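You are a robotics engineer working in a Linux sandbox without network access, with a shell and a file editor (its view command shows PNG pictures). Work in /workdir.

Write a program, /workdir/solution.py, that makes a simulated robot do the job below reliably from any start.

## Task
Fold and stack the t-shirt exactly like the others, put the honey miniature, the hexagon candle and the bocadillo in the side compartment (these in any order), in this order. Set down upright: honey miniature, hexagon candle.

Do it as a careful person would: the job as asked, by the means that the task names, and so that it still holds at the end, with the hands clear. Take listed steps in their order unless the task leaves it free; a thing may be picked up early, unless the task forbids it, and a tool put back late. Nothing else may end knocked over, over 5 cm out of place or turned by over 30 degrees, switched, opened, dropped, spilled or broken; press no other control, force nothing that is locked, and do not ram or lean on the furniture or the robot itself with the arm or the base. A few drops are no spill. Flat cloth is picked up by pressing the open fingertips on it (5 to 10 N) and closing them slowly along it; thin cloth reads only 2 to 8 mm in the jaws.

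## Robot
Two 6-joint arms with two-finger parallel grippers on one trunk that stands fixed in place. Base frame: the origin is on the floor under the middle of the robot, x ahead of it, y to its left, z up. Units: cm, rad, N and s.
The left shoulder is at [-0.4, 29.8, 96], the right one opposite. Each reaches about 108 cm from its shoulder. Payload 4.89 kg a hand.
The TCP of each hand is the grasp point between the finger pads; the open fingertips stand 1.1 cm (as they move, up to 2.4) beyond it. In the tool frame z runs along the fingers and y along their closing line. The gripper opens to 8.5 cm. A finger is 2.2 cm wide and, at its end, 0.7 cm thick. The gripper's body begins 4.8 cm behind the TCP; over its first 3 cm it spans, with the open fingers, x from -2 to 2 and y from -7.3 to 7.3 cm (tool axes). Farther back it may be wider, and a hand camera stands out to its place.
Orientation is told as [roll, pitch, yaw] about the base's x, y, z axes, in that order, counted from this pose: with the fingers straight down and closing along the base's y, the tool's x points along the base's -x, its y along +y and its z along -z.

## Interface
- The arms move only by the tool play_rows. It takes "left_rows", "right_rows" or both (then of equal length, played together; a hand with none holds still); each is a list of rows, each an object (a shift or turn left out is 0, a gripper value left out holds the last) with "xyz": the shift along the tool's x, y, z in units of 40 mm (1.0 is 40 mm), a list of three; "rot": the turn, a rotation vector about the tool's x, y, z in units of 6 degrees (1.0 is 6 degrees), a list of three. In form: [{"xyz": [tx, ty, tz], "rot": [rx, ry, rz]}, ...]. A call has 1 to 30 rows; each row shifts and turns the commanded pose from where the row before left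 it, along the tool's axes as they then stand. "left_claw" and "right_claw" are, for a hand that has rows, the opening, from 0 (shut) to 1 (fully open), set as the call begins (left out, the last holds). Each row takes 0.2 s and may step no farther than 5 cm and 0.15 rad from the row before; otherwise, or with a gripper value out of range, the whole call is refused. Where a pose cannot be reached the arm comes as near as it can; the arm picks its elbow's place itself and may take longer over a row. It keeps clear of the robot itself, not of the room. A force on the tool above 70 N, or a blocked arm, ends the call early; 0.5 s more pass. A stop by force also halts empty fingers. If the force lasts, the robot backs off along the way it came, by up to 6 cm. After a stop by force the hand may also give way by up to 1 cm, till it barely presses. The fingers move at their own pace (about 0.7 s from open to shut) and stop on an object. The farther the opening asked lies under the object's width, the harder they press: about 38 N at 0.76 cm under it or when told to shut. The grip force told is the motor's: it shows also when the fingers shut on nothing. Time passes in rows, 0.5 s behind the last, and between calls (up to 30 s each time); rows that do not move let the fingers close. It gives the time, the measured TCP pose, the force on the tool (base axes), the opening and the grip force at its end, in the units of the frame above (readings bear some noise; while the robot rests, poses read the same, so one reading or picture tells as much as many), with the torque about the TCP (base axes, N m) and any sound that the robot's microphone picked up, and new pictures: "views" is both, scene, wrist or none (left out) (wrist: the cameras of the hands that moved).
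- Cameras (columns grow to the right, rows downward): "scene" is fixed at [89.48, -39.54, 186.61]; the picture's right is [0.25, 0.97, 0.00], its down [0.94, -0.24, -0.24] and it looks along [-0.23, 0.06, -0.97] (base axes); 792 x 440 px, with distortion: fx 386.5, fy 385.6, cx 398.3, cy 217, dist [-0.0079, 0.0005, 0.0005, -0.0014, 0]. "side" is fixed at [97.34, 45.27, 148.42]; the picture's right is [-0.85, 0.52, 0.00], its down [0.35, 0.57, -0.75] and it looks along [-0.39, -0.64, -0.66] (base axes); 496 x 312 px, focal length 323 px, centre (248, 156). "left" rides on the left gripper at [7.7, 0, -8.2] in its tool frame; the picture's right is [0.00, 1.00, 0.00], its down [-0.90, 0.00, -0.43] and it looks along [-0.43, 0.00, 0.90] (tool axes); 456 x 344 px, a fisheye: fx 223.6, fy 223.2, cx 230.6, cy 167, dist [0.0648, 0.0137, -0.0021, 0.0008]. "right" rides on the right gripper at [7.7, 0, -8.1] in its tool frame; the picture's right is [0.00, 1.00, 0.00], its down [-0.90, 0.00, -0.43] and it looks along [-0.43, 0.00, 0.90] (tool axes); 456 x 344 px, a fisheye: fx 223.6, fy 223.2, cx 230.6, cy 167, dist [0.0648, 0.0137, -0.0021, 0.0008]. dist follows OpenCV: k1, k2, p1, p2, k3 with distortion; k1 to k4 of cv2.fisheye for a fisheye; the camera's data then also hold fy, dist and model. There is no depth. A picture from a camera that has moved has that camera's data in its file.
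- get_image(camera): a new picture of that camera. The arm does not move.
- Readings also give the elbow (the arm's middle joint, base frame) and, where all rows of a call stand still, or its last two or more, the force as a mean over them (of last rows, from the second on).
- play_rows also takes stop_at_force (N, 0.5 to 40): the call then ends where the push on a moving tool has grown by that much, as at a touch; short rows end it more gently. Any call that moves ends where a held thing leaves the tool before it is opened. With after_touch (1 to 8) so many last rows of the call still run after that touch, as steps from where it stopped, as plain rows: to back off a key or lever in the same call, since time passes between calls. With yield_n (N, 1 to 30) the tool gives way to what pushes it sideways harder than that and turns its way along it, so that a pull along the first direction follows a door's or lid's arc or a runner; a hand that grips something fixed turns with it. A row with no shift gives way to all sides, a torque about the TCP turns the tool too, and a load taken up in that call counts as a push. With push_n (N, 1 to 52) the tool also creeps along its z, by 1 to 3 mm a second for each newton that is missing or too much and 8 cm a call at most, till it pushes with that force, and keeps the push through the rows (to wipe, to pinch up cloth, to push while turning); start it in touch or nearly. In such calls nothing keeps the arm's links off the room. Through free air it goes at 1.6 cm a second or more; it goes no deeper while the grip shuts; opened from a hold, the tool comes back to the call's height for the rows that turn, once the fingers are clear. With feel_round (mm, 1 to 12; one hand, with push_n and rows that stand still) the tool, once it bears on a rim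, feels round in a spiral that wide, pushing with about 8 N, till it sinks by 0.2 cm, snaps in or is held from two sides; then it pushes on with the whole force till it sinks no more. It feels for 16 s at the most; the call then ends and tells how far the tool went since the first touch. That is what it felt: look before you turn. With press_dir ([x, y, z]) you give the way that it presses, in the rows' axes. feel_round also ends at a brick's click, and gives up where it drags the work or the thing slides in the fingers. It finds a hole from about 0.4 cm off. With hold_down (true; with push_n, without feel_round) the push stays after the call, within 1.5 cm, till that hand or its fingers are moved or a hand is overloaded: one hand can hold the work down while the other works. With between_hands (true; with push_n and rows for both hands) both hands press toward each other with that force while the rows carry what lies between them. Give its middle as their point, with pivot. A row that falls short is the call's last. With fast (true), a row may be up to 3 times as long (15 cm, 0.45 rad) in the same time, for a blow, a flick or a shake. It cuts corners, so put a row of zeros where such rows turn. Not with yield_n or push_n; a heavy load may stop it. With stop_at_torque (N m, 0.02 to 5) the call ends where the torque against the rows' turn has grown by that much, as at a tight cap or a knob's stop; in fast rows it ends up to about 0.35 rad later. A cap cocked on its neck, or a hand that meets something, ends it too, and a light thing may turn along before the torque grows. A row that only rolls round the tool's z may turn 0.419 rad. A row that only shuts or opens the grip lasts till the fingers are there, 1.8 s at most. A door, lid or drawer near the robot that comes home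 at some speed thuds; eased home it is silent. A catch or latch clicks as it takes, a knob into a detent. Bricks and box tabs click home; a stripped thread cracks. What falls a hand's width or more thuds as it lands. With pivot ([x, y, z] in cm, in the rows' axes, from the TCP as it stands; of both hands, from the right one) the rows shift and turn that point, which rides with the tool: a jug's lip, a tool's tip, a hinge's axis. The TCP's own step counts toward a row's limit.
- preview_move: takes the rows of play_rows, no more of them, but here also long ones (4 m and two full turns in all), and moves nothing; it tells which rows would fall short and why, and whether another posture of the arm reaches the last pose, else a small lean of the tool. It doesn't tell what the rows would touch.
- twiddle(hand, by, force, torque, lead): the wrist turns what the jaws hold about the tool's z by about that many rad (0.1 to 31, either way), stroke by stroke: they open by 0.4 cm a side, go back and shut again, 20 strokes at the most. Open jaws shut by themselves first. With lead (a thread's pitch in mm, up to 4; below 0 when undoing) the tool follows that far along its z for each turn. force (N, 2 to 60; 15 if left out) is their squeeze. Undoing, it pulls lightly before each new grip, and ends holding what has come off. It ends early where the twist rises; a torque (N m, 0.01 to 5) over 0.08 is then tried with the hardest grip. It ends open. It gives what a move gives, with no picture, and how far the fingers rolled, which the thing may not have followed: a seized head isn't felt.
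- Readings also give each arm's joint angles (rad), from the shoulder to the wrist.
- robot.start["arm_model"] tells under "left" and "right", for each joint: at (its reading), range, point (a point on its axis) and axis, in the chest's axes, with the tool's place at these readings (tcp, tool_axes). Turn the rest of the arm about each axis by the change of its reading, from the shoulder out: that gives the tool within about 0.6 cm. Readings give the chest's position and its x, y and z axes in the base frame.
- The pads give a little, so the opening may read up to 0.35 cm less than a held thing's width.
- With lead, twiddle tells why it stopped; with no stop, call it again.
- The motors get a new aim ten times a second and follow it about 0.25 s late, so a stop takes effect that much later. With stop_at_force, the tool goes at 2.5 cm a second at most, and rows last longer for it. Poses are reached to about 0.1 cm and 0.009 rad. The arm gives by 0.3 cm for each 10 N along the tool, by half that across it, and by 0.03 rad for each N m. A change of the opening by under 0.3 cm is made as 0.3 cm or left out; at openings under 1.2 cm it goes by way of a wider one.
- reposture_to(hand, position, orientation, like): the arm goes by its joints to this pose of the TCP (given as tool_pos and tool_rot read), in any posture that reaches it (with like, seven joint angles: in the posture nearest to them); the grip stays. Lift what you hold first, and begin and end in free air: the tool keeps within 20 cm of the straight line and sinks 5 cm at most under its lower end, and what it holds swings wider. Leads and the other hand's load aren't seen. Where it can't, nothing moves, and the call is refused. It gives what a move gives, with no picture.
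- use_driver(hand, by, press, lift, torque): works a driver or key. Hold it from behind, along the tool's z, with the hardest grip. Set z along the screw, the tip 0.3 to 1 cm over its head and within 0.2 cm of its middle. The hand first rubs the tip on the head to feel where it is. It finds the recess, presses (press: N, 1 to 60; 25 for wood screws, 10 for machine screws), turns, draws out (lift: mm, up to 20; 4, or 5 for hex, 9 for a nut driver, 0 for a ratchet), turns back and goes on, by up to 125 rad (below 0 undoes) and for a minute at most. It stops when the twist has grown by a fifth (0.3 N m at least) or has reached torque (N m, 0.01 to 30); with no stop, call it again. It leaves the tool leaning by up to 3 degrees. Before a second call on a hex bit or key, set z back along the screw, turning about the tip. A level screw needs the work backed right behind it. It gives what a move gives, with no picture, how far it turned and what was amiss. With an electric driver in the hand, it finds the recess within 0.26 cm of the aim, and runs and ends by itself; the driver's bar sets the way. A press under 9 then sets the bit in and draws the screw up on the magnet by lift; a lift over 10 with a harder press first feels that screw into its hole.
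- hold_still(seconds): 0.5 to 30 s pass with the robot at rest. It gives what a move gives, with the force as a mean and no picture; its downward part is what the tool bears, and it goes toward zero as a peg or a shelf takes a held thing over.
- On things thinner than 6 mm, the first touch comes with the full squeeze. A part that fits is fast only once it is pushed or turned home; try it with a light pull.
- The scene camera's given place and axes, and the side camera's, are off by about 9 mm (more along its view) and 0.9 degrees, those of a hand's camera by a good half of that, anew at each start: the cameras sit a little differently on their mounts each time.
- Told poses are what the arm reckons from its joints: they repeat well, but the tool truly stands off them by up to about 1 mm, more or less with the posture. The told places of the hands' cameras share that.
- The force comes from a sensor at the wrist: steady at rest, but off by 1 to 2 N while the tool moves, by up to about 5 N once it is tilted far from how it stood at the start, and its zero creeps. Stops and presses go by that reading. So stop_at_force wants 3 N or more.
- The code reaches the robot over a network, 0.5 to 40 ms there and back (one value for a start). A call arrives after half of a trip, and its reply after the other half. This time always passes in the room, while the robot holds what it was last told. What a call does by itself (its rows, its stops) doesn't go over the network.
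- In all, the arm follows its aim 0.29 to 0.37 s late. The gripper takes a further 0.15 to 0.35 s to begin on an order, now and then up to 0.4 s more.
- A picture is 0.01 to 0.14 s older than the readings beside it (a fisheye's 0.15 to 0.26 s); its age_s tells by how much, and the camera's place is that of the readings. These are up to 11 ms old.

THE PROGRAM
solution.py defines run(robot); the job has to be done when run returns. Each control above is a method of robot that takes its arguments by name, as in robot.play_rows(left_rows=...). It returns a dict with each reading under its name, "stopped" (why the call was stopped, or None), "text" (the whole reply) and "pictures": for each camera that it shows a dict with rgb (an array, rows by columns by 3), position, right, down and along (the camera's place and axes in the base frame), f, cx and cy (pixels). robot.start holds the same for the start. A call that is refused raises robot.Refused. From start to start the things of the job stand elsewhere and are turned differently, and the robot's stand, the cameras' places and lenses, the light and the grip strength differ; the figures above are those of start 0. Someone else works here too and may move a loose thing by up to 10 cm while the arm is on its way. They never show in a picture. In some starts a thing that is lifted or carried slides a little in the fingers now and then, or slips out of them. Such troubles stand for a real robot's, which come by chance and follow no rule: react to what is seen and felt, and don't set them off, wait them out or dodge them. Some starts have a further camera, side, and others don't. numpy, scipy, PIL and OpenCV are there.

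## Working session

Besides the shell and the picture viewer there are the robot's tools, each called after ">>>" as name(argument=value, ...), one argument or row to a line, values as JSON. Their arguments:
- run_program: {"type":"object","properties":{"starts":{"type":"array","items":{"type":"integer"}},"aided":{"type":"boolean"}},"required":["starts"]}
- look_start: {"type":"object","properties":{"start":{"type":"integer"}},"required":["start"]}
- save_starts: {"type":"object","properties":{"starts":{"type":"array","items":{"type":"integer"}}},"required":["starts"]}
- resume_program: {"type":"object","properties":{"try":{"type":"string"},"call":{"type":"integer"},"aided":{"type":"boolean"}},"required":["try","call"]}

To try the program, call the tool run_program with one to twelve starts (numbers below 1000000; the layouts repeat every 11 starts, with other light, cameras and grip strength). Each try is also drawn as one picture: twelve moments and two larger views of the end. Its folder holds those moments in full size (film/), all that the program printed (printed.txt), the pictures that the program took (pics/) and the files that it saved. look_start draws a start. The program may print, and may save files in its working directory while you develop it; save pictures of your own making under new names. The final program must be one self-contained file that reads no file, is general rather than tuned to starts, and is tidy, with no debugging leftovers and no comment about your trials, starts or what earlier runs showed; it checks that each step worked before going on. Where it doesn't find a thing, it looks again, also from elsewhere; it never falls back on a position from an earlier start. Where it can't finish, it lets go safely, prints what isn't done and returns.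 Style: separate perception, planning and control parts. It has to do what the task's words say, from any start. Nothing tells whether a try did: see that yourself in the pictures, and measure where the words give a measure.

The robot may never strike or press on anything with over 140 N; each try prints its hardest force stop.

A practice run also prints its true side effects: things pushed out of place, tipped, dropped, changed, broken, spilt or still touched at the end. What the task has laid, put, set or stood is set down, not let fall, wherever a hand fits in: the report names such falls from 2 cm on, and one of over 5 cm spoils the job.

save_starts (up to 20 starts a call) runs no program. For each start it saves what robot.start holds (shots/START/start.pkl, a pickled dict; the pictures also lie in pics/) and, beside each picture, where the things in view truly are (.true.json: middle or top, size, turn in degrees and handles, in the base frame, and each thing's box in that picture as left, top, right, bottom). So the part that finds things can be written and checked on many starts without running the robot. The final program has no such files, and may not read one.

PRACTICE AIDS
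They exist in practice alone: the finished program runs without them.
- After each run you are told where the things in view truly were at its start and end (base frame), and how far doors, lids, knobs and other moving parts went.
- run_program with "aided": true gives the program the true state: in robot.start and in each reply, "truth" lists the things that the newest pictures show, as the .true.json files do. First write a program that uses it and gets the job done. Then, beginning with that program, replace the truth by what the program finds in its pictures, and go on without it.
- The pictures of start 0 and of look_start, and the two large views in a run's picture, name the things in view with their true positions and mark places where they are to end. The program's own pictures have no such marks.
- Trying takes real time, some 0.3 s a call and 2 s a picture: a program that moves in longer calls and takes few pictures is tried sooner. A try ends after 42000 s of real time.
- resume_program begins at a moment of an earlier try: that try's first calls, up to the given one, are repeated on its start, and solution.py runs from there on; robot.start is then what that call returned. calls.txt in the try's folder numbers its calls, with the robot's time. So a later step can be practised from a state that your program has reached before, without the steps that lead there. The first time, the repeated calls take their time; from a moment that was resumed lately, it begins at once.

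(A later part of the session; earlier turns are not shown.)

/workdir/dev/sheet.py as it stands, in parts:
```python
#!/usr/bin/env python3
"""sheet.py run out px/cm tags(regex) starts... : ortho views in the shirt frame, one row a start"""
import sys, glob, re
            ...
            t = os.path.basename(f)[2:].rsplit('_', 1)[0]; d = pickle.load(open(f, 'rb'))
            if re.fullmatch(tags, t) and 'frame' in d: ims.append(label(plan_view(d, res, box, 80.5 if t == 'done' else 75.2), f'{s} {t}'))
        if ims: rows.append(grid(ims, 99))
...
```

View /workdir/v/a.png

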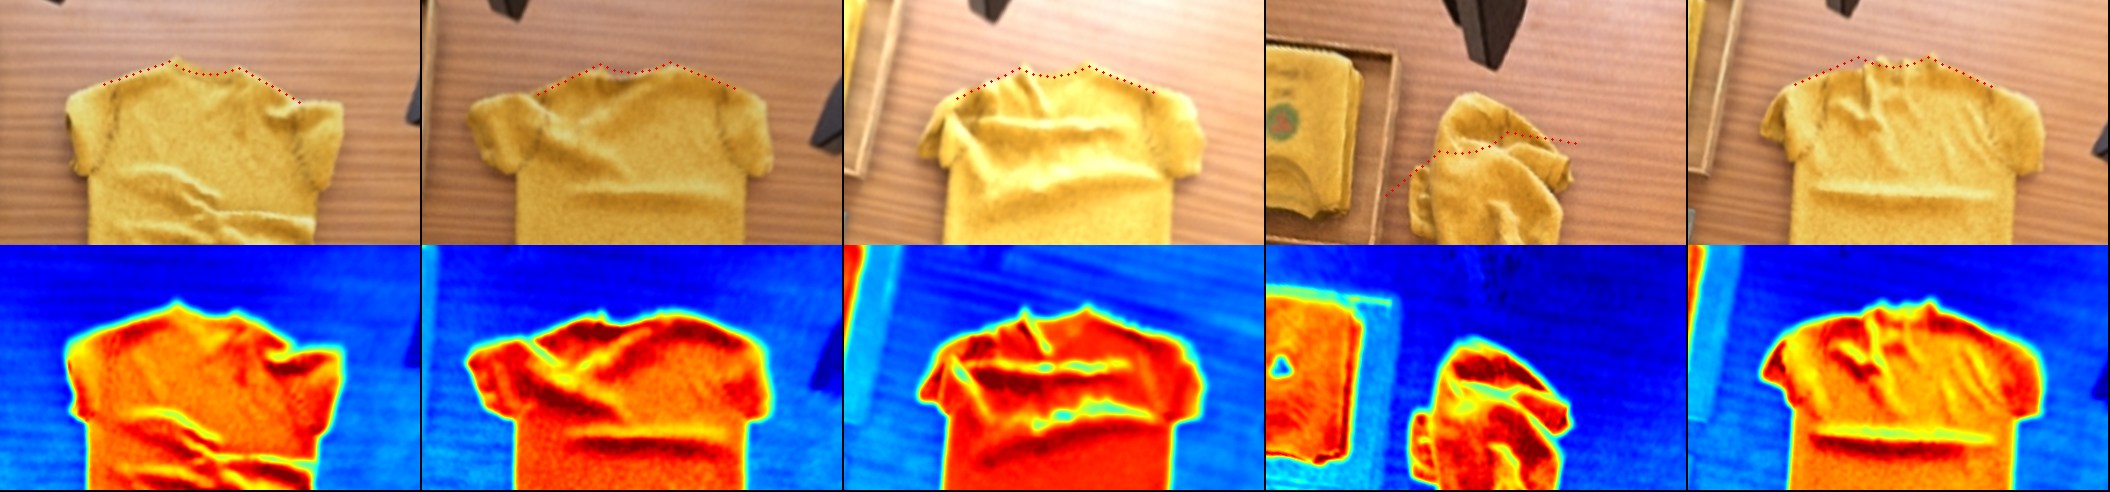

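>>> run_program(
  starts=[0,1,3,4,5,6,7,8,9,10,14,15],
  aided=true,
)

```text
start 0: the program ran to its end; ended at 159 s after 96 calls; force stops 0; side effects: gift honey was dropped, not set down; picture: runs/009_start0/film.png
truly, at the start (base frame, cm): yellow t-shirt middle [86.6, -64.5, 77.7], its own corners (two of the hem, then the upper outer ends) [[89.2, -62.2, 74.7], [85.8, -63.0, 74.6], [76.7, -61.2, 74.6], [94.3, -71.0, 75.0]], the middle of its top edge [84.5, -68.8, 74.7], 20% lying open; honey miniature middle [53.6, -21.0, 78.1], turned -67.0 degrees; side compartment top [58.3, 8.3, 75.1], turned 142.0 degrees; hexagon candle middle [56.5, -27.7, 77.8], turned -67.0 degrees; bocadillo middle [59.6, -34.9, 76.6], turned -67.0 degrees; folded yellow t-shirt middle [72.1, -2.6, 78.2], turned 142.0 degrees; gift hamper middle [68.3, 0.4, 76.3], turned 142.0 degrees; folded yellow t-shirt middle [72.2, -3.3, 76.1], turned 141.0 degrees; gift board middle [56.7, -28.1, 74.9], turned -67.0 degrees
truly, at the end (base frame, cm): yellow t-shirt middle [70.9, -7.8, 81.7], its own corners (two of the hem, then the upper outer ends) [[69.1, 2.6, 79.6], [64.2, -8.8, 81.1], [62.3, -8.7, 79.4], [66.3, -13.1, 79.4]], the middle of its top edge [73.5, -4.2, 79.4], 19% lying open; honey miniature middle [54.2, -18.8, 78.1], turned -69.0 degrees; side compartment top [58.2, 8.2, 75.1], turned 141.0 degrees; hexagon candle middle [58.1, 7.7, 77.6], turned 52.0 degrees; bocadillo middle [53.0, 1.6, 76.4], turned 52.0 degrees; folded yellow t-shirt middle [71.6, -3.3, 78.2], turned 142.0 degrees; gift hamper middle [68.2, 0.3, 76.3], turned 141.0 degrees; folded yellow t-shirt middle [71.7, -3.8, 76.1], turned 140.0 degrees

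start 1: the program ran to its end; ended at 143 s after 97 calls; force stops 0; side effects: none; picture: runs/009_start1/film.png
truly, at the start (base frame, cm): yellow t-shirt middle [95.2, -68.1, 77.7], its own corners (two of the hem, then the upper outer ends) [[97.3, -65.3, 74.7], [94.1, -66.7, 74.6], [84.8, -66.6, 74.6], [103.9, -73.1, 75.0]], the middle of its top edge [93.8, -72.6, 74.7], 19% lying open; honey miniature middle [57.5, -40.2, 78.1], turned 137.0 degrees; side compartment top [54.6, 1.3, 75.1], turned 120.0 degrees; hexagon candle middle [52.1, -35.3, 77.8], turned 137.0 degrees; bocadillo middle [46.3, -29.9, 76.6], turned 137.0 degrees; folded yellow t-shirt middle [63.5, -13.9, 78.2], turned 121.0 degrees; gift hamper middle [61.1, -9.7, 76.3], turned 120.0 degrees; folded yellow t-shirt middle [63.2, -13.7, 76.1], turned 120.0 degrees; gift board middle [51.8, -34.9, 74.9], turned 137.0 degrees
truly, at the end (base frame, cm): yellow t-shirt middle [54.0, -15.6, 79.8], its own corners (two of the hem, then the upper outer ends) [[67.1, -13.1, 83.2], [61.2, -9.0, 79.8], [45.4, -22.3, 74.6], [42.6, -16.3, 74.7]], the middle of its top edge [50.8, -15.4, 77.6], 29% lying open; honey miniature middle [61.7, 5.5, 77.9], turned -149.0 degrees; side compartment top [54.6, 1.3, 75.1], turned 120.0 degrees; hexagon candle middle [54.7, 1.4, 77.6], turned -149.0 degrees; bocadillo middle [47.5, -3.0, 76.4], turned -149.0 degrees; folded yellow t-shirt middle [63.5, -13.9, 78.2], turned 121.0 degrees; gift hamper middle [61.1, -9.7, 76.3], turned 120.0 degrees; folded yellow t-shirt middle [63.2, -13.7, 76.1], turned 120.0 degrees

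start 3: the program ran to its end; ended at 144 s after 91 calls; force stops 0; side effects: gift honey was dropped, not set down; picture: runs/009_start3/film.png
truly, at the start (base frame, cm): yellow t-shirt middle [82.4, -68.8, 77.7], its own corners (two of the hem, then the upper outer ends) [[85.0, -66.4, 74.7], [81.6, -67.3, 74.6], [72.4, -65.7, 74.6], [90.3, -75.2, 75.0]], the middle of its top edge [80.4, -73.1, 74.7], 19% lying open; honey miniature middle [43.4, -29.7, 78.1], turned -45.0 degrees; side compartment top [46.5, 2.8, 75.1], turned 146.0 degrees; hexagon candle middle [48.6, -34.9, 77.8], turned -45.0 degrees; bocadillo middle [54.2, -40.4, 76.6], turned -45.0 degrees; folded yellow t-shirt middle [61.0, -7.1, 78.2], turned 146.0 degrees; gift hamper middle [57.0, -4.4, 76.3], turned 146.0 degrees; folded yellow t-shirt middle [61.2, -7.8, 76.1], turned 145.0 degrees; gift board middle [49.0, -35.2, 74.9], turned -45.0 degrees
truly, at the end (base frame, cm): yellow t-shirt middle [58.3, -11.6, 81.5], its own corners (two of the hem, then the upper outer ends) [[55.1, -20.7, 76.7], [57.8, -19.4, 77.7], [59.2, -14.8, 79.4], [58.3, -13.9, 81.6]], the middle of its top edge [53.5, -18.3, 81.7], 20% lying open; honey miniature middle [50.3, 5.1, 77.9], turned 45.0 degrees; side compartment top [46.5, 2.8, 75.1], turned 146.0 degrees; hexagon candle middle [46.6, 3.0, 77.6], turned 56.0 degrees; bocadillo middle [41.8, -4.2, 76.4], turned 56.0 degrees; folded yellow t-shirt middle [61.1, -7.1, 78.2], turned 146.0 degrees; gift hamper middle [57.0, -4.4, 76.3], turned 146.0 degrees; folded yellow t-shirt middle [61.2, -7.9, 76.1], turned 145.0 degrees

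start 4: the program ran to its end; ended at 139 s after 97 calls; force stops 0; side effects: none; picture: runs/009_start4/film.png
truly, at the start (base frame, cm): yellow t-shirt middle [89.9, -82.7, 77.7], its own corners (two of the hem, then the upper outer ends) [[92.7, -80.4, 74.7], [89.2, -81.1, 74.6], [80.2, -78.8, 74.6], [97.3, -89.6, 75.0]], the middle of its top edge [87.6, -86.8, 74.7], 19% lying open; honey miniature middle [51.3, -40.7, 78.1], turned 156.0 degrees; side compartment top [44.4, -5.0, 75.1], turned 142.0 degrees; hexagon candle middle [44.6, -37.7, 77.8], turned 156.0 degrees; bocadillo middle [37.4, -34.5, 76.6], turned 156.0 degrees; folded yellow t-shirt middle [58.4, -15.7, 78.2], turned 143.0 degrees; gift hamper middle [54.5, -12.8, 76.3], turned 142.0 degrees; folded yellow t-shirt middle [58.5, -16.5, 76.1], turned 142.0 degrees; gift board middle [44.1, -37.5, 74.9], turned 156.0 degrees
truly, at the end (base frame, cm): yellow t-shirt middle [77.3, -27.0, 76.9], its own corners (two of the hem, then the upper outer ends) [[67.0, -35.0, 74.9], [72.8, -34.7, 74.6], [76.1, -19.5, 74.6], [80.2, -26.7, 76.5]], the middle of its top edge [72.3, -32.0, 81.0], 24% lying open; honey miniature middle [49.3, 1.7, 77.9], turned -127.0 degrees; side compartment top [44.4, -5.0, 75.1], turned 142.0 degrees; hexagon candle middle [44.4, -5.0, 77.6], turned -127.0 degrees; bocadillo middle [39.4, -11.7, 76.4], turned -127.0 degrees; folded yellow t-shirt middle [58.4, -15.7, 78.2], turned 143.0 degrees; gift hamper middle [54.5, -12.8, 76.3], turned 142.0 degrees; folded yellow t-shirt middle [58.5, -16.5, 76.1], turned 142.0 degrees

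start 5: the program ran to its end; ended at 141 s after 97 calls; force stops 1, the hardest at 70 N; side effects: none; picture: runs/009_start5/film.png
truly, at the start (base frame, cm): yellow t-shirt middle [91.8, -69.5, 77.7], its own corners (two of the hem, then the upper outer ends) [[94.5, -67.2, 74.7], [91.0, -67.9, 74.6], [82.0, -65.8, 74.6], [99.3, -76.2, 75.0]], the middle of its top edge [89.6, -73.7, 74.7], 19% lying open; honey miniature middle [49.8, -36.1, 78.1], turned 140.0 degrees; side compartment top [47.2, -3.6, 75.1], turned 150.0 degrees; hexagon candle middle [44.2, -31.5, 77.8], turned 140.0 degrees; bocadillo middle [38.1, -26.4, 76.6], turned 140.0 degrees; folded yellow t-shirt middle [62.5, -12.3, 78.2], turned 150.0 degrees; gift hamper middle [58.3, -10.0, 76.3], turned 150.0 degrees; folded yellow t-shirt middle [62.6, -12.9, 76.1], turned 150.0 degrees; gift board middle [43.8, -31.2, 74.9], turned 140.0 degrees
truly, at the end (base frame, cm): yellow t-shirt middle [78.2, -22.1, 77.9], its own corners (two of the hem, then the upper outer ends) [[74.8, -22.6, 80.0], [79.4, -23.8, 80.3], [79.8, -33.2, 74.6], [76.3, -28.9, 74.6]], the middle of its top edge [80.7, -24.4, 74.8], 20% lying open; honey miniature middle [51.4, 3.9, 77.9], turned -120.0 degrees; side compartment top [47.2, -3.6, 75.1], turned 150.0 degrees; hexagon candle middle [47.1, -3.8, 77.6], turned -120.0 degrees; bocadillo middle [43.1, -10.7, 76.4], turned -120.0 degrees; folded yellow t-shirt middle [62.5, -12.3, 78.2], turned 150.0 degrees; gift hamper middle [58.3, -10.0, 76.3], turned 150.0 degrees; folded yellow t-shirt middle [62.6, -12.9, 76.1], turned 150.0 degrees

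start 6: the program ran to its end; ended at 134 s after 93 calls; force stops 0; side effects: none; picture: runs/009_start6/film.png
truly, at the start (base frame, cm): yellow t-shirt middle [95.2, -59.1, 77.7], its own corners (two of the hem, then the upper outer ends) [[98.2, -57.3, 74.7], [94.7, -57.5, 74.6], [86.1, -54.0, 74.6], [101.6, -67.0, 75.0]], the middle of its top edge [92.4, -62.9, 74.7], 19% lying open; honey miniature middle [54.6, -25.8, 78.1], turned 144.0 degrees; side compartment top [54.7, 8.9, 75.1], turned 125.0 degrees; hexagon candle middle [48.7, -21.5, 77.8], turned 144.0 degrees; bocadillo middle [42.4, -16.8, 76.6], turned 144.0 degrees; folded yellow t-shirt middle [64.8, -5.5, 78.2], turned 125.0 degrees; gift hamper middle [62.0, -1.6, 76.3], turned 125.0 degrees; folded yellow t-shirt middle [64.2, -5.2, 76.1], turned 124.0 degrees; gift board middle [48.3, -21.2, 74.9], turned 144.0 degrees
truly, at the end (base frame, cm): yellow t-shirt middle [64.5, -5.8, 81.0], its own corners (two of the hem, then the upper outer ends) [[58.2, -16.4, 79.0], [58.3, -10.9, 79.4], [59.9, -6.6, 79.4], [68.7, 0.1, 79.8]], the middle of its top edge [65.4, -12.6, 83.0], 27% lying open; honey miniature middle [61.4, 13.6, 77.9], turned -145.0 degrees; side compartment top [54.7, 8.9, 75.1], turned 125.0 degrees; hexagon candle middle [54.8, 9.1, 77.6], turned -145.0 degrees; bocadillo middle [47.9, 4.1, 76.4], turned -145.0 degrees; folded yellow t-shirt middle [64.8, -5.6, 78.2], turned 125.0 degrees; gift hamper middle [62.0, -1.6, 76.3], turned 125.0 degrees; folded yellow t-shirt middle [64.2, -5.2, 76.1], turned 124.0 degrees

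start 7: the program ran to its end; ended at 163 s after 92 calls; force stops 4, the hardest at 71 N; side effects: tee pile was pushed out of place; tee pile was pushed out of place; gift hamper was pushed out of place; picture: runs/009_start7/film.png
truly, at the start (base frame, cm): yellow t-shirt middle [91.1, -76.5, 77.7], its own corners (two of the hem, then the upper outer ends) [[93.5, -74.0, 74.7], [90.2, -75.1, 74.6], [81.0, -74.0, 74.6], [99.3, -82.4, 75.0]], the middle of its top edge [89.4, -81.0, 74.7], 19% lying open; honey miniature middle [43.2, -30.6, 78.1], turned -46.0 degrees; side compartment top [60.2, -2.5, 75.1], turned 113.0 degrees; hexagon candle middle [48.3, -35.8, 77.8], turned -46.0 degrees; bocadillo middle [53.8, -41.4, 76.6], turned -46.0 degrees; gift hamper middle [65.2, -14.4, 76.3], turned 113.0 degrees; folded yellow t-shirt middle [67.1, -18.8, 78.2], turned 113.0 degrees; folded yellow t-shirt middle [67.1, -19.0, 76.1], turned 112.0 degrees; gift board middle [48.6, -36.2, 74.9], turned -46.0 degrees
truly, at the end (base frame, cm): yellow t-shirt middle [74.0, -14.3, 76.6], its own corners (two of the hem, then the upper outer ends) [[82.9, -6.9, 75.7], [80.2, -15.0, 82.1], [75.4, -23.2, 77.5], [68.5, -18.3, 76.9]], the middle of its top edge [61.7, -19.0, 75.1], 31% lying open; honey miniature middle [44.0, -29.0, 78.3], turned -52.0 degrees; side compartment top [50.5, -31.8, 80.7], turned 159.0 degrees; hexagon candle middle [53.9, -25.7, 77.0], turned -98.0 degrees; bocadillo middle [57.5, -31.8, 75.8], turned 6.0 degrees; gift board middle [48.9, -35.7, 74.9], turned -45.0 degrees; gift hamper middle [62.4, -36.3, 79.5], turned 159.0 degrees

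start 8: the program ran to its end; ended at 149 s after 95 calls; force stops 0; side effects: gift sweet was dropped, not set down; picture: runs/009_start8/film.png
truly, at the start (base frame, cm): yellow t-shirt middle [88.8, -81.0, 77.7], its own corners (two of the hem, then the upper outer ends) [[89.8, -77.6, 74.7], [87.3, -80.1, 74.6], [78.6, -83.3, 74.6], [98.8, -82.4, 75.0]], the middle of its top edge [89.3, -85.7, 74.7], 19% lying open; honey miniature middle [38.6, -35.8, 78.1], turned 117.0 degrees; side compartment top [56.9, -7.0, 75.1], turned 124.0 degrees; hexagon candle middle [35.3, -29.3, 77.8], turned 117.0 degrees; bocadillo middle [31.7, -22.3, 76.6], turned 117.0 degrees; gift hamper middle [64.0, -17.7, 76.3], turned 124.0 degrees; folded yellow t-shirt middle [66.7, -21.7, 78.2], turned 124.0 degrees; folded yellow t-shirt middle [66.1, -21.4, 76.1], turned 123.0 degrees; gift board middle [35.1, -28.9, 74.9], turned 117.0 degrees
truly, at the end (base frame, cm): yellow t-shirt middle [61.1, -26.5, 80.5], its own corners (two of the hem, then the upper outer ends) [[59.7, -28.0, 82.5], [51.6, -34.5, 74.9], [52.6, -13.4, 78.1], [72.6, -39.4, 75.3]], the middle of its top edge [64.8, -20.7, 80.8], 32% lying open; honey miniature middle [63.9, -2.2, 77.9], turned -144.0 degrees; side compartment top [56.9, -7.0, 75.1], turned 124.0 degrees; hexagon candle middle [56.8, -7.0, 77.6], turned -146.0 degrees; bocadillo middle [41.1, -19.6, 76.2], turned 96.0 degrees; folded yellow t-shirt middle [66.7, -21.7, 78.2], turned 124.0 degrees; gift hamper middle [64.0, -17.7, 76.3], turned 124.0 degrees; folded yellow t-shirt middle [66.1, -21.4, 76.1], turned 123.0 degrees

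start 9: the program ran to its end; ended at 135 s after 91 calls; force stops 0; side effects: none; picture: runs/009_start9/film.png
truly, at the start (base frame, cm): yellow t-shirt middle [86.4, -62.8, 77.7], its own corners (two of the hem, then the upper outer ends) [[89.0, -60.5, 74.7], [85.6, -61.2, 74.6], [76.5, -59.2, 74.6], [93.9, -69.5, 75.0]], the middle of its top edge [84.2, -67.0, 74.7], 20% lying open; honey miniature middle [59.5, -38.9, 78.1], turned 135.0 degrees; side compartment top [52.8, -1.6, 75.1], turned 141.0 degrees; hexagon candle middle [54.3, -33.8, 77.8], turned 135.0 degrees; bocadillo middle [48.7, -28.2, 76.6], turned 135.0 degrees; folded yellow t-shirt middle [66.5, -12.7, 78.2], turned 141.0 degrees; gift hamper middle [62.7, -9.7, 76.3], turned 141.0 degrees; folded yellow t-shirt middle [66.5, -13.4, 76.1], turned 140.0 degrees; gift board middle [54.0, -33.4, 74.9], turned 135.0 degrees
truly, at the end (base frame, cm): yellow t-shirt middle [71.5, -7.3, 81.7], its own corners (two of the hem, then the upper outer ends) [[66.1, 2.0, 80.2], [74.7, -3.5, 82.0], [71.6, -7.4, 82.0], [74.8, -7.4, 79.3]], the middle of its top edge [73.3, 0.5, 78.5], 16% lying open; honey miniature middle [58.0, 4.8, 77.9], turned -126.0 degrees; side compartment top [52.8, -1.6, 75.1], turned 141.0 degrees; hexagon candle middle [52.9, -1.7, 77.6], turned -129.0 degrees; bocadillo middle [47.5, -8.2, 76.4], turned -129.0 degrees; folded yellow t-shirt middle [66.4, -12.6, 78.2], turned 140.0 degrees; gift hamper middle [62.7, -9.7, 76.3], turned 141.0 degrees; folded yellow t-shirt middle [66.3, -13.2, 76.1], turned 140.0 degrees

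start 10: the program ran to its end; ended at 152 s after 95 calls; force stops 0; side effects: none; picture: runs/009_start10/film.png
truly, at the start (base frame, cm): yellow t-shirt middle [96.4, -67.9, 77.7], its own corners (two of the hem, then the upper outer ends) [[99.4, -66.0, 74.7], [95.9, -66.2, 74.6], [87.3, -62.8, 74.6], [102.9, -75.6, 75.0]], the middle of its top edge [93.6, -71.7, 74.7], 20% lying open; honey miniature middle [45.2, -28.2, 78.1], turned -14.0 degrees; side compartment top [66.3, 3.9, 75.1], turned 129.0 degrees; hexagon candle middle [52.3, -29.9, 77.8], turned -14.0 degrees; bocadillo middle [60.0, -31.8, 76.6], turned -14.0 degrees; gift board middle [52.8, -30.1, 74.9], turned -14.0 degrees; gift hamper middle [74.3, -6.2, 76.3], turned 129.0 degrees; folded yellow t-shirt middle [77.4, -9.9, 78.2], turned 129.0 degrees; folded yellow t-shirt middle [76.8, -9.7, 76.1], turned 128.0 degrees
truly, at the end (base frame, cm): yellow t-shirt middle [64.8, 5.8, 77.2], its own corners (two of the hem, then the upper outer ends) [[57.2, 3.1, 75.2], [62.5, 11.1, 77.6], [58.4, 8.0, 79.0], [55.2, -2.3, 75.2]], the middle of its top edge [66.2, 11.0, 81.0], 17% lying open; honey miniature middle [75.1, 9.2, 78.4], turned 85.0 degrees; side compartment top [65.2, 4.9, 75.1], turned 127.0 degrees; hexagon candle middle [63.9, 5.0, 81.0], turned 40.0 degrees; bocadillo middle [57.9, -1.3, 77.5], turned 41.0 degrees; folded yellow t-shirt middle [75.8, -9.2, 78.2], turned 127.0 degrees; gift hamper middle [72.8, -5.4, 76.3], turned 127.0 degrees; folded yellow t-shirt middle [75.2, -8.8, 76.1], turned 126.0 degrees

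start 14: the program ran to its end; ended at 142 s after 92 calls; force stops 0; side effects: gift honey was dropped, not set down; picture: runs/009_start14/film.png
truly, at the start (base frame, cm): yellow t-shirt middle [82.4, -68.8, 77.7], its own corners (two of the hem, then the upper outer ends) [[85.0, -66.4, 74.7], [81.6, -67.3, 74.6], [72.4, -65.7, 74.6], [90.3, -75.2, 75.0]], the middle of its top edge [80.4, -73.1, 74.7], 19% lying open; honey miniature middle [43.4, -29.7, 78.1], turned -45.0 degrees; side compartment top [46.5, 2.8, 75.1], turned 146.0 degrees; hexagon candle middle [48.6, -34.9, 77.8], turned -45.0 degrees; bocadillo middle [54.2, -40.4, 76.6], turned -45.0 degrees; folded yellow t-shirt middle [61.0, -7.1, 78.2], turned 146.0 degrees; folded yellow t-shirt middle [61.2, -7.8, 76.1], turned 145.0 degrees; gift hamper middle [57.0, -4.4, 76.3], turned 146.0 degrees; gift board middle [49.0, -35.2, 74.9], turned -45.0 degrees
truly, at the end (base frame, cm): yellow t-shirt middle [58.3, -11.6, 81.9], its own corners (two of the hem, then the upper outer ends) [[49.2, -17.4, 75.1], [46.8, -13.1, 78.6], [54.2, -10.0, 79.4], [67.5, -14.2, 79.7]], the middle of its top edge [60.5, -20.7, 83.0], 20% lying open; honey miniature middle [49.9, 5.2, 77.9], turned 44.0 degrees; hexagon candle middle [46.5, 2.6, 77.6], turned 56.0 degrees; bocadillo middle [41.8, -4.1, 76.4], turned 56.0 degrees; folded yellow t-shirt middle [61.0, -7.1, 78.2], turned 146.0 degrees; gift hamper middle [57.0, -4.4, 76.3], turned 146.0 degrees; folded yellow t-shirt middle [61.2, -7.8, 76.1], turned 145.0 degrees

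start 15: the program ran to its end; ended at 139 s after 97 calls; force stops 0; side effects: none; picture: runs/009_start15/film.png
truly, at the start (base frame, cm): yellow t-shirt middle [90.0, -82.6, 77.7], its own corners (two of the hem, then the upper outer ends) [[92.7, -80.4, 74.7], [89.2, -81.1, 74.6], [80.2, -78.8, 74.6], [97.3, -89.6, 75.0]], the middle of its top edge [87.6, -86.8, 74.7], 19% lying open; honey miniature middle [51.3, -40.7, 78.1], turned 156.0 degrees; side compartment top [44.4, -5.0, 75.1], turned 142.0 degrees; hexagon candle middle [44.6, -37.7, 77.8], turned 156.0 degrees; bocadillo middle [37.4, -34.5, 76.6], turned 156.0 degrees; gift board middle [44.2, -37.5, 74.9], turned 156.0 degrees; folded yellow t-shirt middle [58.4, -15.7, 78.2], turned 143.0 degrees; gift hamper middle [54.5, -12.8, 76.3], turned 142.0 degrees; folded yellow t-shirt middle [58.5, -16.5, 76.1], turned 142.0 degrees
truly, at the end (base frame, cm): yellow t-shirt middle [61.3, -9.1, 82.1], its own corners (two of the hem, then the upper outer ends) [[62.5, -4.2, 81.1], [59.4, -3.9, 81.5], [60.0, -3.8, 79.4], [53.4, 0.2, 77.2]], the middle of its top edge [56.8, -14.7, 80.9], 18% lying open; honey miniature middle [49.4, 1.5, 77.9], turned -127.0 degrees; side compartment top [44.4, -5.0, 75.1], turned 142.0 degrees; hexagon candle middle [44.4, -5.0, 77.6], turned -127.0 degrees; bocadillo middle [39.5, -11.6, 76.4], turned -127.0 degrees; folded yellow t-shirt middle [58.2, -15.4, 78.2], turned 141.0 degrees; gift hamper middle [54.5, -12.8, 76.3], turned 142.0 degrees; folded yellow t-shirt middle [58.2, -16.1, 76.1], turned 140.0 degrees
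```

```bash
cd /workdir/dev; python - <<'E'
s=open('sheet.py').read()
s=s.replace("80.5 if t == 'done' else 75.2","80.5 if t in ('done', 'half') else 75.2")
open('sheet.py','w').write(s)
E
COLS=3 BOX='(-32,32,-2,54)' python sheet.py 009 a 3.4 'laid|half|done' 0 1 3 4 5 6 7 8 9 10 14 15; cat ../runs/009_start6/log.txt | cut -c1-220
```

```text
{'tilt': 10, 'xs': 13, 'ws': 4, 'sg': -1, 'off': 1, 'lean': 0, 'over': 1.5, 'wa': 3, 'zl': -0.2}
face -1 pile [64.8 -5.5] 215.0
#7 [9.6s r72]   pressed R[101.4 -66.8] z74.67 F[-0.7  0.3  5.6] w4.56 
#8 [11.2s r140]   shut R[101.5 -66.7] z74.89 F[1.  1.2 7.8] w0.24 
#9 [15.5s r277] hung L[49.8  3.3] z104.01 F[-0.5  2.6  0.6] w8.52 R[ 76. -27.] z139.97 F[ 1.2 -0.8  0.1] w0.24 
  hang [ 75.6 -34.4 107.4] [ 81.4 -26.2  91.7] [ 72.8 -29.7  93.4] [ 76.1 -27.  140.1] [ 72.4 -30.9 115. ]
  hang [ 76.2 -34.3 107.4] [ 80.5 -25.6  91.7] [ 73.  -29.5  93.4] [ 76.1 -26.9 140.1] [ 72.6 -30.9 115. ]
#15 [24.7s r583] air grasp L[ 80.7 -27. ] z92.07 F[-1.3  2.7  0. ] w0.16 R[ 76. -27.] z139.94 F[ 1.  -0.3  0.1] w0.24 
#16 [28.2s r693] level L[87.7 22.7] z117.68 F[-0.6  1.2  0. ] w0.16 R[101.8 -16.2] z110.34 F[ 0.8 -0.2  0.3] w0.24 
   stretch 43.5 -0.25
   stretch 45.0 -0.09
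   stretch 46.5 0.22
   stretch 48.0 0.26
   stretch 49.5 0.85
   stretch 51.0 1.31
  == diag [-5.6 46.  23.3] [12.8 42.7 44. ] [ 5.6 39.9 16.6] [-36.8  43.   35.3] [-19.2  41.4  18. ] top 46.6
#25 [37.3s r1040] laid L[56.6 11.4] z81.41 F[ 0.   1.  -0.3] w0.16 R[ 79.7 -28.6] z77.43 F[ 0.6  0.4 -0.3] w0.24 
  == laid [ 9.5 32.9  1. ] [12.6  6.1  0.9] [20.1 28.2  0.2] [-23.4  33.7   2. ] [-2.9 39.2  0.3] top 7.3
collar 0.54 [ 4.5 36. ] -0.32
dev {'left': np.float64(8.881784197001252e-16), 'right': np.float64(1.3322676295501878e-15)}
#32 [46.5s r1262]   pressed L[81.9 11.2] z74.52 F[0.7 0.2 3.5] w4.04 R[ 86.3 -14.6] z74.55 F[-0.6 -0.2  6.3] w4.04 
#33 [52.1s r1623]   shut L[81.9 11.1] z74.70 F[-1.6 -1.2  7.7] w0.36 R[ 86.4 -14.6] z74.70 F[-2.  -0.3  8.6] w0.36 
#34 [56.2s r1861] over pile L[43.9  6.1] z121.73 F[-0.3  1.7 -0.4] w0.36 R[ 58.7 -15.3] z121.53 F[-0.6 -0.7 -0.3] w0.32 
   stretch 27.0 0.68
   stretch 28.0 1.78
  == sh [ 2.9 14.6  3. ] [26.8 10.6 11.9] [24.1  8.9 39.9] [-9.9 14.8 25.5] [ 0.1  9.1 42.4] top 44.7
Lh 36.37894736842105 {'left': -1.5, 'right': 1.5}
#42 [64.0s r2211] half laid L[48.8 10.3] z80.58 F[0.8 0.2 0.3] w0.36 R[ 64.4 -12.1] z80.50 F[0.1 0.4 0.8] w0.32 
  == half [-0.6 14.2 -2.3] [20.2  6.2 -1. ] [24.6  2.3 -0.2] [-12.8  -7.5  -1.9] [0.4 3.5 1.5] top 4.7
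#49 [74.0s r2433]   pressed L[73. -1.] z79.45 F[0.5 0.  2.6] w3.04 R[ 59.7 -10.4] z79.59 F[-1.4 -1.8  9.6] w3.08 
#50 [79.6s r2763]   shut L[72.9 -1. ] z79.48 F[0.3 0.7 1.1] w0.16 R[ 59.7 -10.4] z79.63 F[-0.2  0.1  7.4] w0.4 
#51 [82.7s r2889] line A L[75.7 -4.4] z113.24 F[ 0.1  1.1 -0.3] w0.16 R[ 61.9 -14.3] z113.13 F[ 0.3  0.7 -0.1] w0.4 
  == a [-7.5 12.7 28.5] [-5.2  8.5  6.8] [-2.3  5.1  7. ] [-10.1  -7.1  17.8] [-3.6  3.5 32.9] top 35.6
#57 [88.0s r3040] z laid L[77.3 -6.6] z81.27 F[-0.3  0.4  0.4] w0.16 R[ 63.4 -16.5] z81.19 F[ 0.2 -0.1  0.6] w0.4 
  == done [-5.1 11.7 -0.2] [-0.7  8.4  0.2] [1.9 4.6 0.2] [ 2.4 -6.4  0.6] [-6.2  3.6  3.8] top 5.9
{'name': 'yellow t-shirt', 'centre': [64.5, -5.9, 81.0], 'corners': [[51.0, -5.7, 79.2], [59.8, -19.5, 80.2], [77.7, -8.4, 81.3], [68.1, 4.3, 81.8]], 'top_z': 85.1, 'own_corners': [[58.2, -16.4, 79.0], [58.3, -10.9, 79.4
{'name': 'side compartment', 'top': [54.7, 8.9, 75.1], 'size': [9.0, 26.4], 'yaw': 125.0}
{'name': 'honey miniature', 'centre': [54.6, -25.8, 78.1], 'size': [4.2, 4.2, 5.7], 'yaw': 144.0, 'tilt': 0, 'foot_top_z': [75.3, 81.0]}
   ask 4.4 4.4 0.0
   ask 4.1000000000000005 4.2 3.4
   ask 3.8000000000000003 4.2 23.0
#72 [105.0s r3182]   over R[61.4 13.6] z78.11 F[ 0.  -0.2 -1.3] w4.2 
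#73 [106.5s r3190]   down R[61.4 13.6] z77.33 F[0.1 0.5 0.9] w4.2 stopped in row 5 (right hand): the force on the tool changed by as much as was asked; the commanded pose now lies on the row's line, as far along as the t
77.35138539167093 22.7
{'name': 'hexagon candle', 'centre': [48.7, -21.5, 77.8], 'size': [4.2, 3.6, 5.0], 'yaw': 144.0, 'tilt': 0, 'foot_top_z': [75.3, 80.3]}
   ask 3.8000000000000003 3.8 0.1
   ask 3.5 3.64 41.0
#79 [116.0s r3218]   over R[54.7  9. ] z77.55 F[-0.1  0.5  0. ] w3.64 
#80 [117.4s r3223]   down R[54.7  9. ] z76.89 F[0.1 0.2 1.1] w3.64 stopped in row 5 (right hand): the force on the tool changed by as much as was asked; the commanded pose now lies on the row's line, as far along as the 
76.72826676592364 40.8
{'name': 'bocadillo', 'centre': [42.4, -16.8, 76.6], 'size': [5.0, 3.4, 2.6], 'yaw': 144.0, 'tilt': 0, 'foot_top_z': [75.3, 77.9]}
   ask 3.6 3.6 0.1
   ask 3.3 3.4 2.6
   ask 3.0 3.4 22.6
#87 [127.9s r3254]   over R[47.8  4.2] z76.29 F[-0.3  0.  -0.2] w3.4 
#88 [129.4s r3261]   down R[47.9  4.1] z75.50 F[-0.1  0.2  0.8] w3.4 stopped in row 5 (right hand): the force on the tool changed by as much as was asked; the commanded pose now lies on the row's line, as far along as th
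75.45028071387848 22.5
#93 [134.0s r3276] end L[40.6 48.5] z105.02 F[ 0.4  0.6 -0.1] w8.52 R[49.2  3.2] z112.01 F[-0.5  0.  -0.1] w8.52 
```

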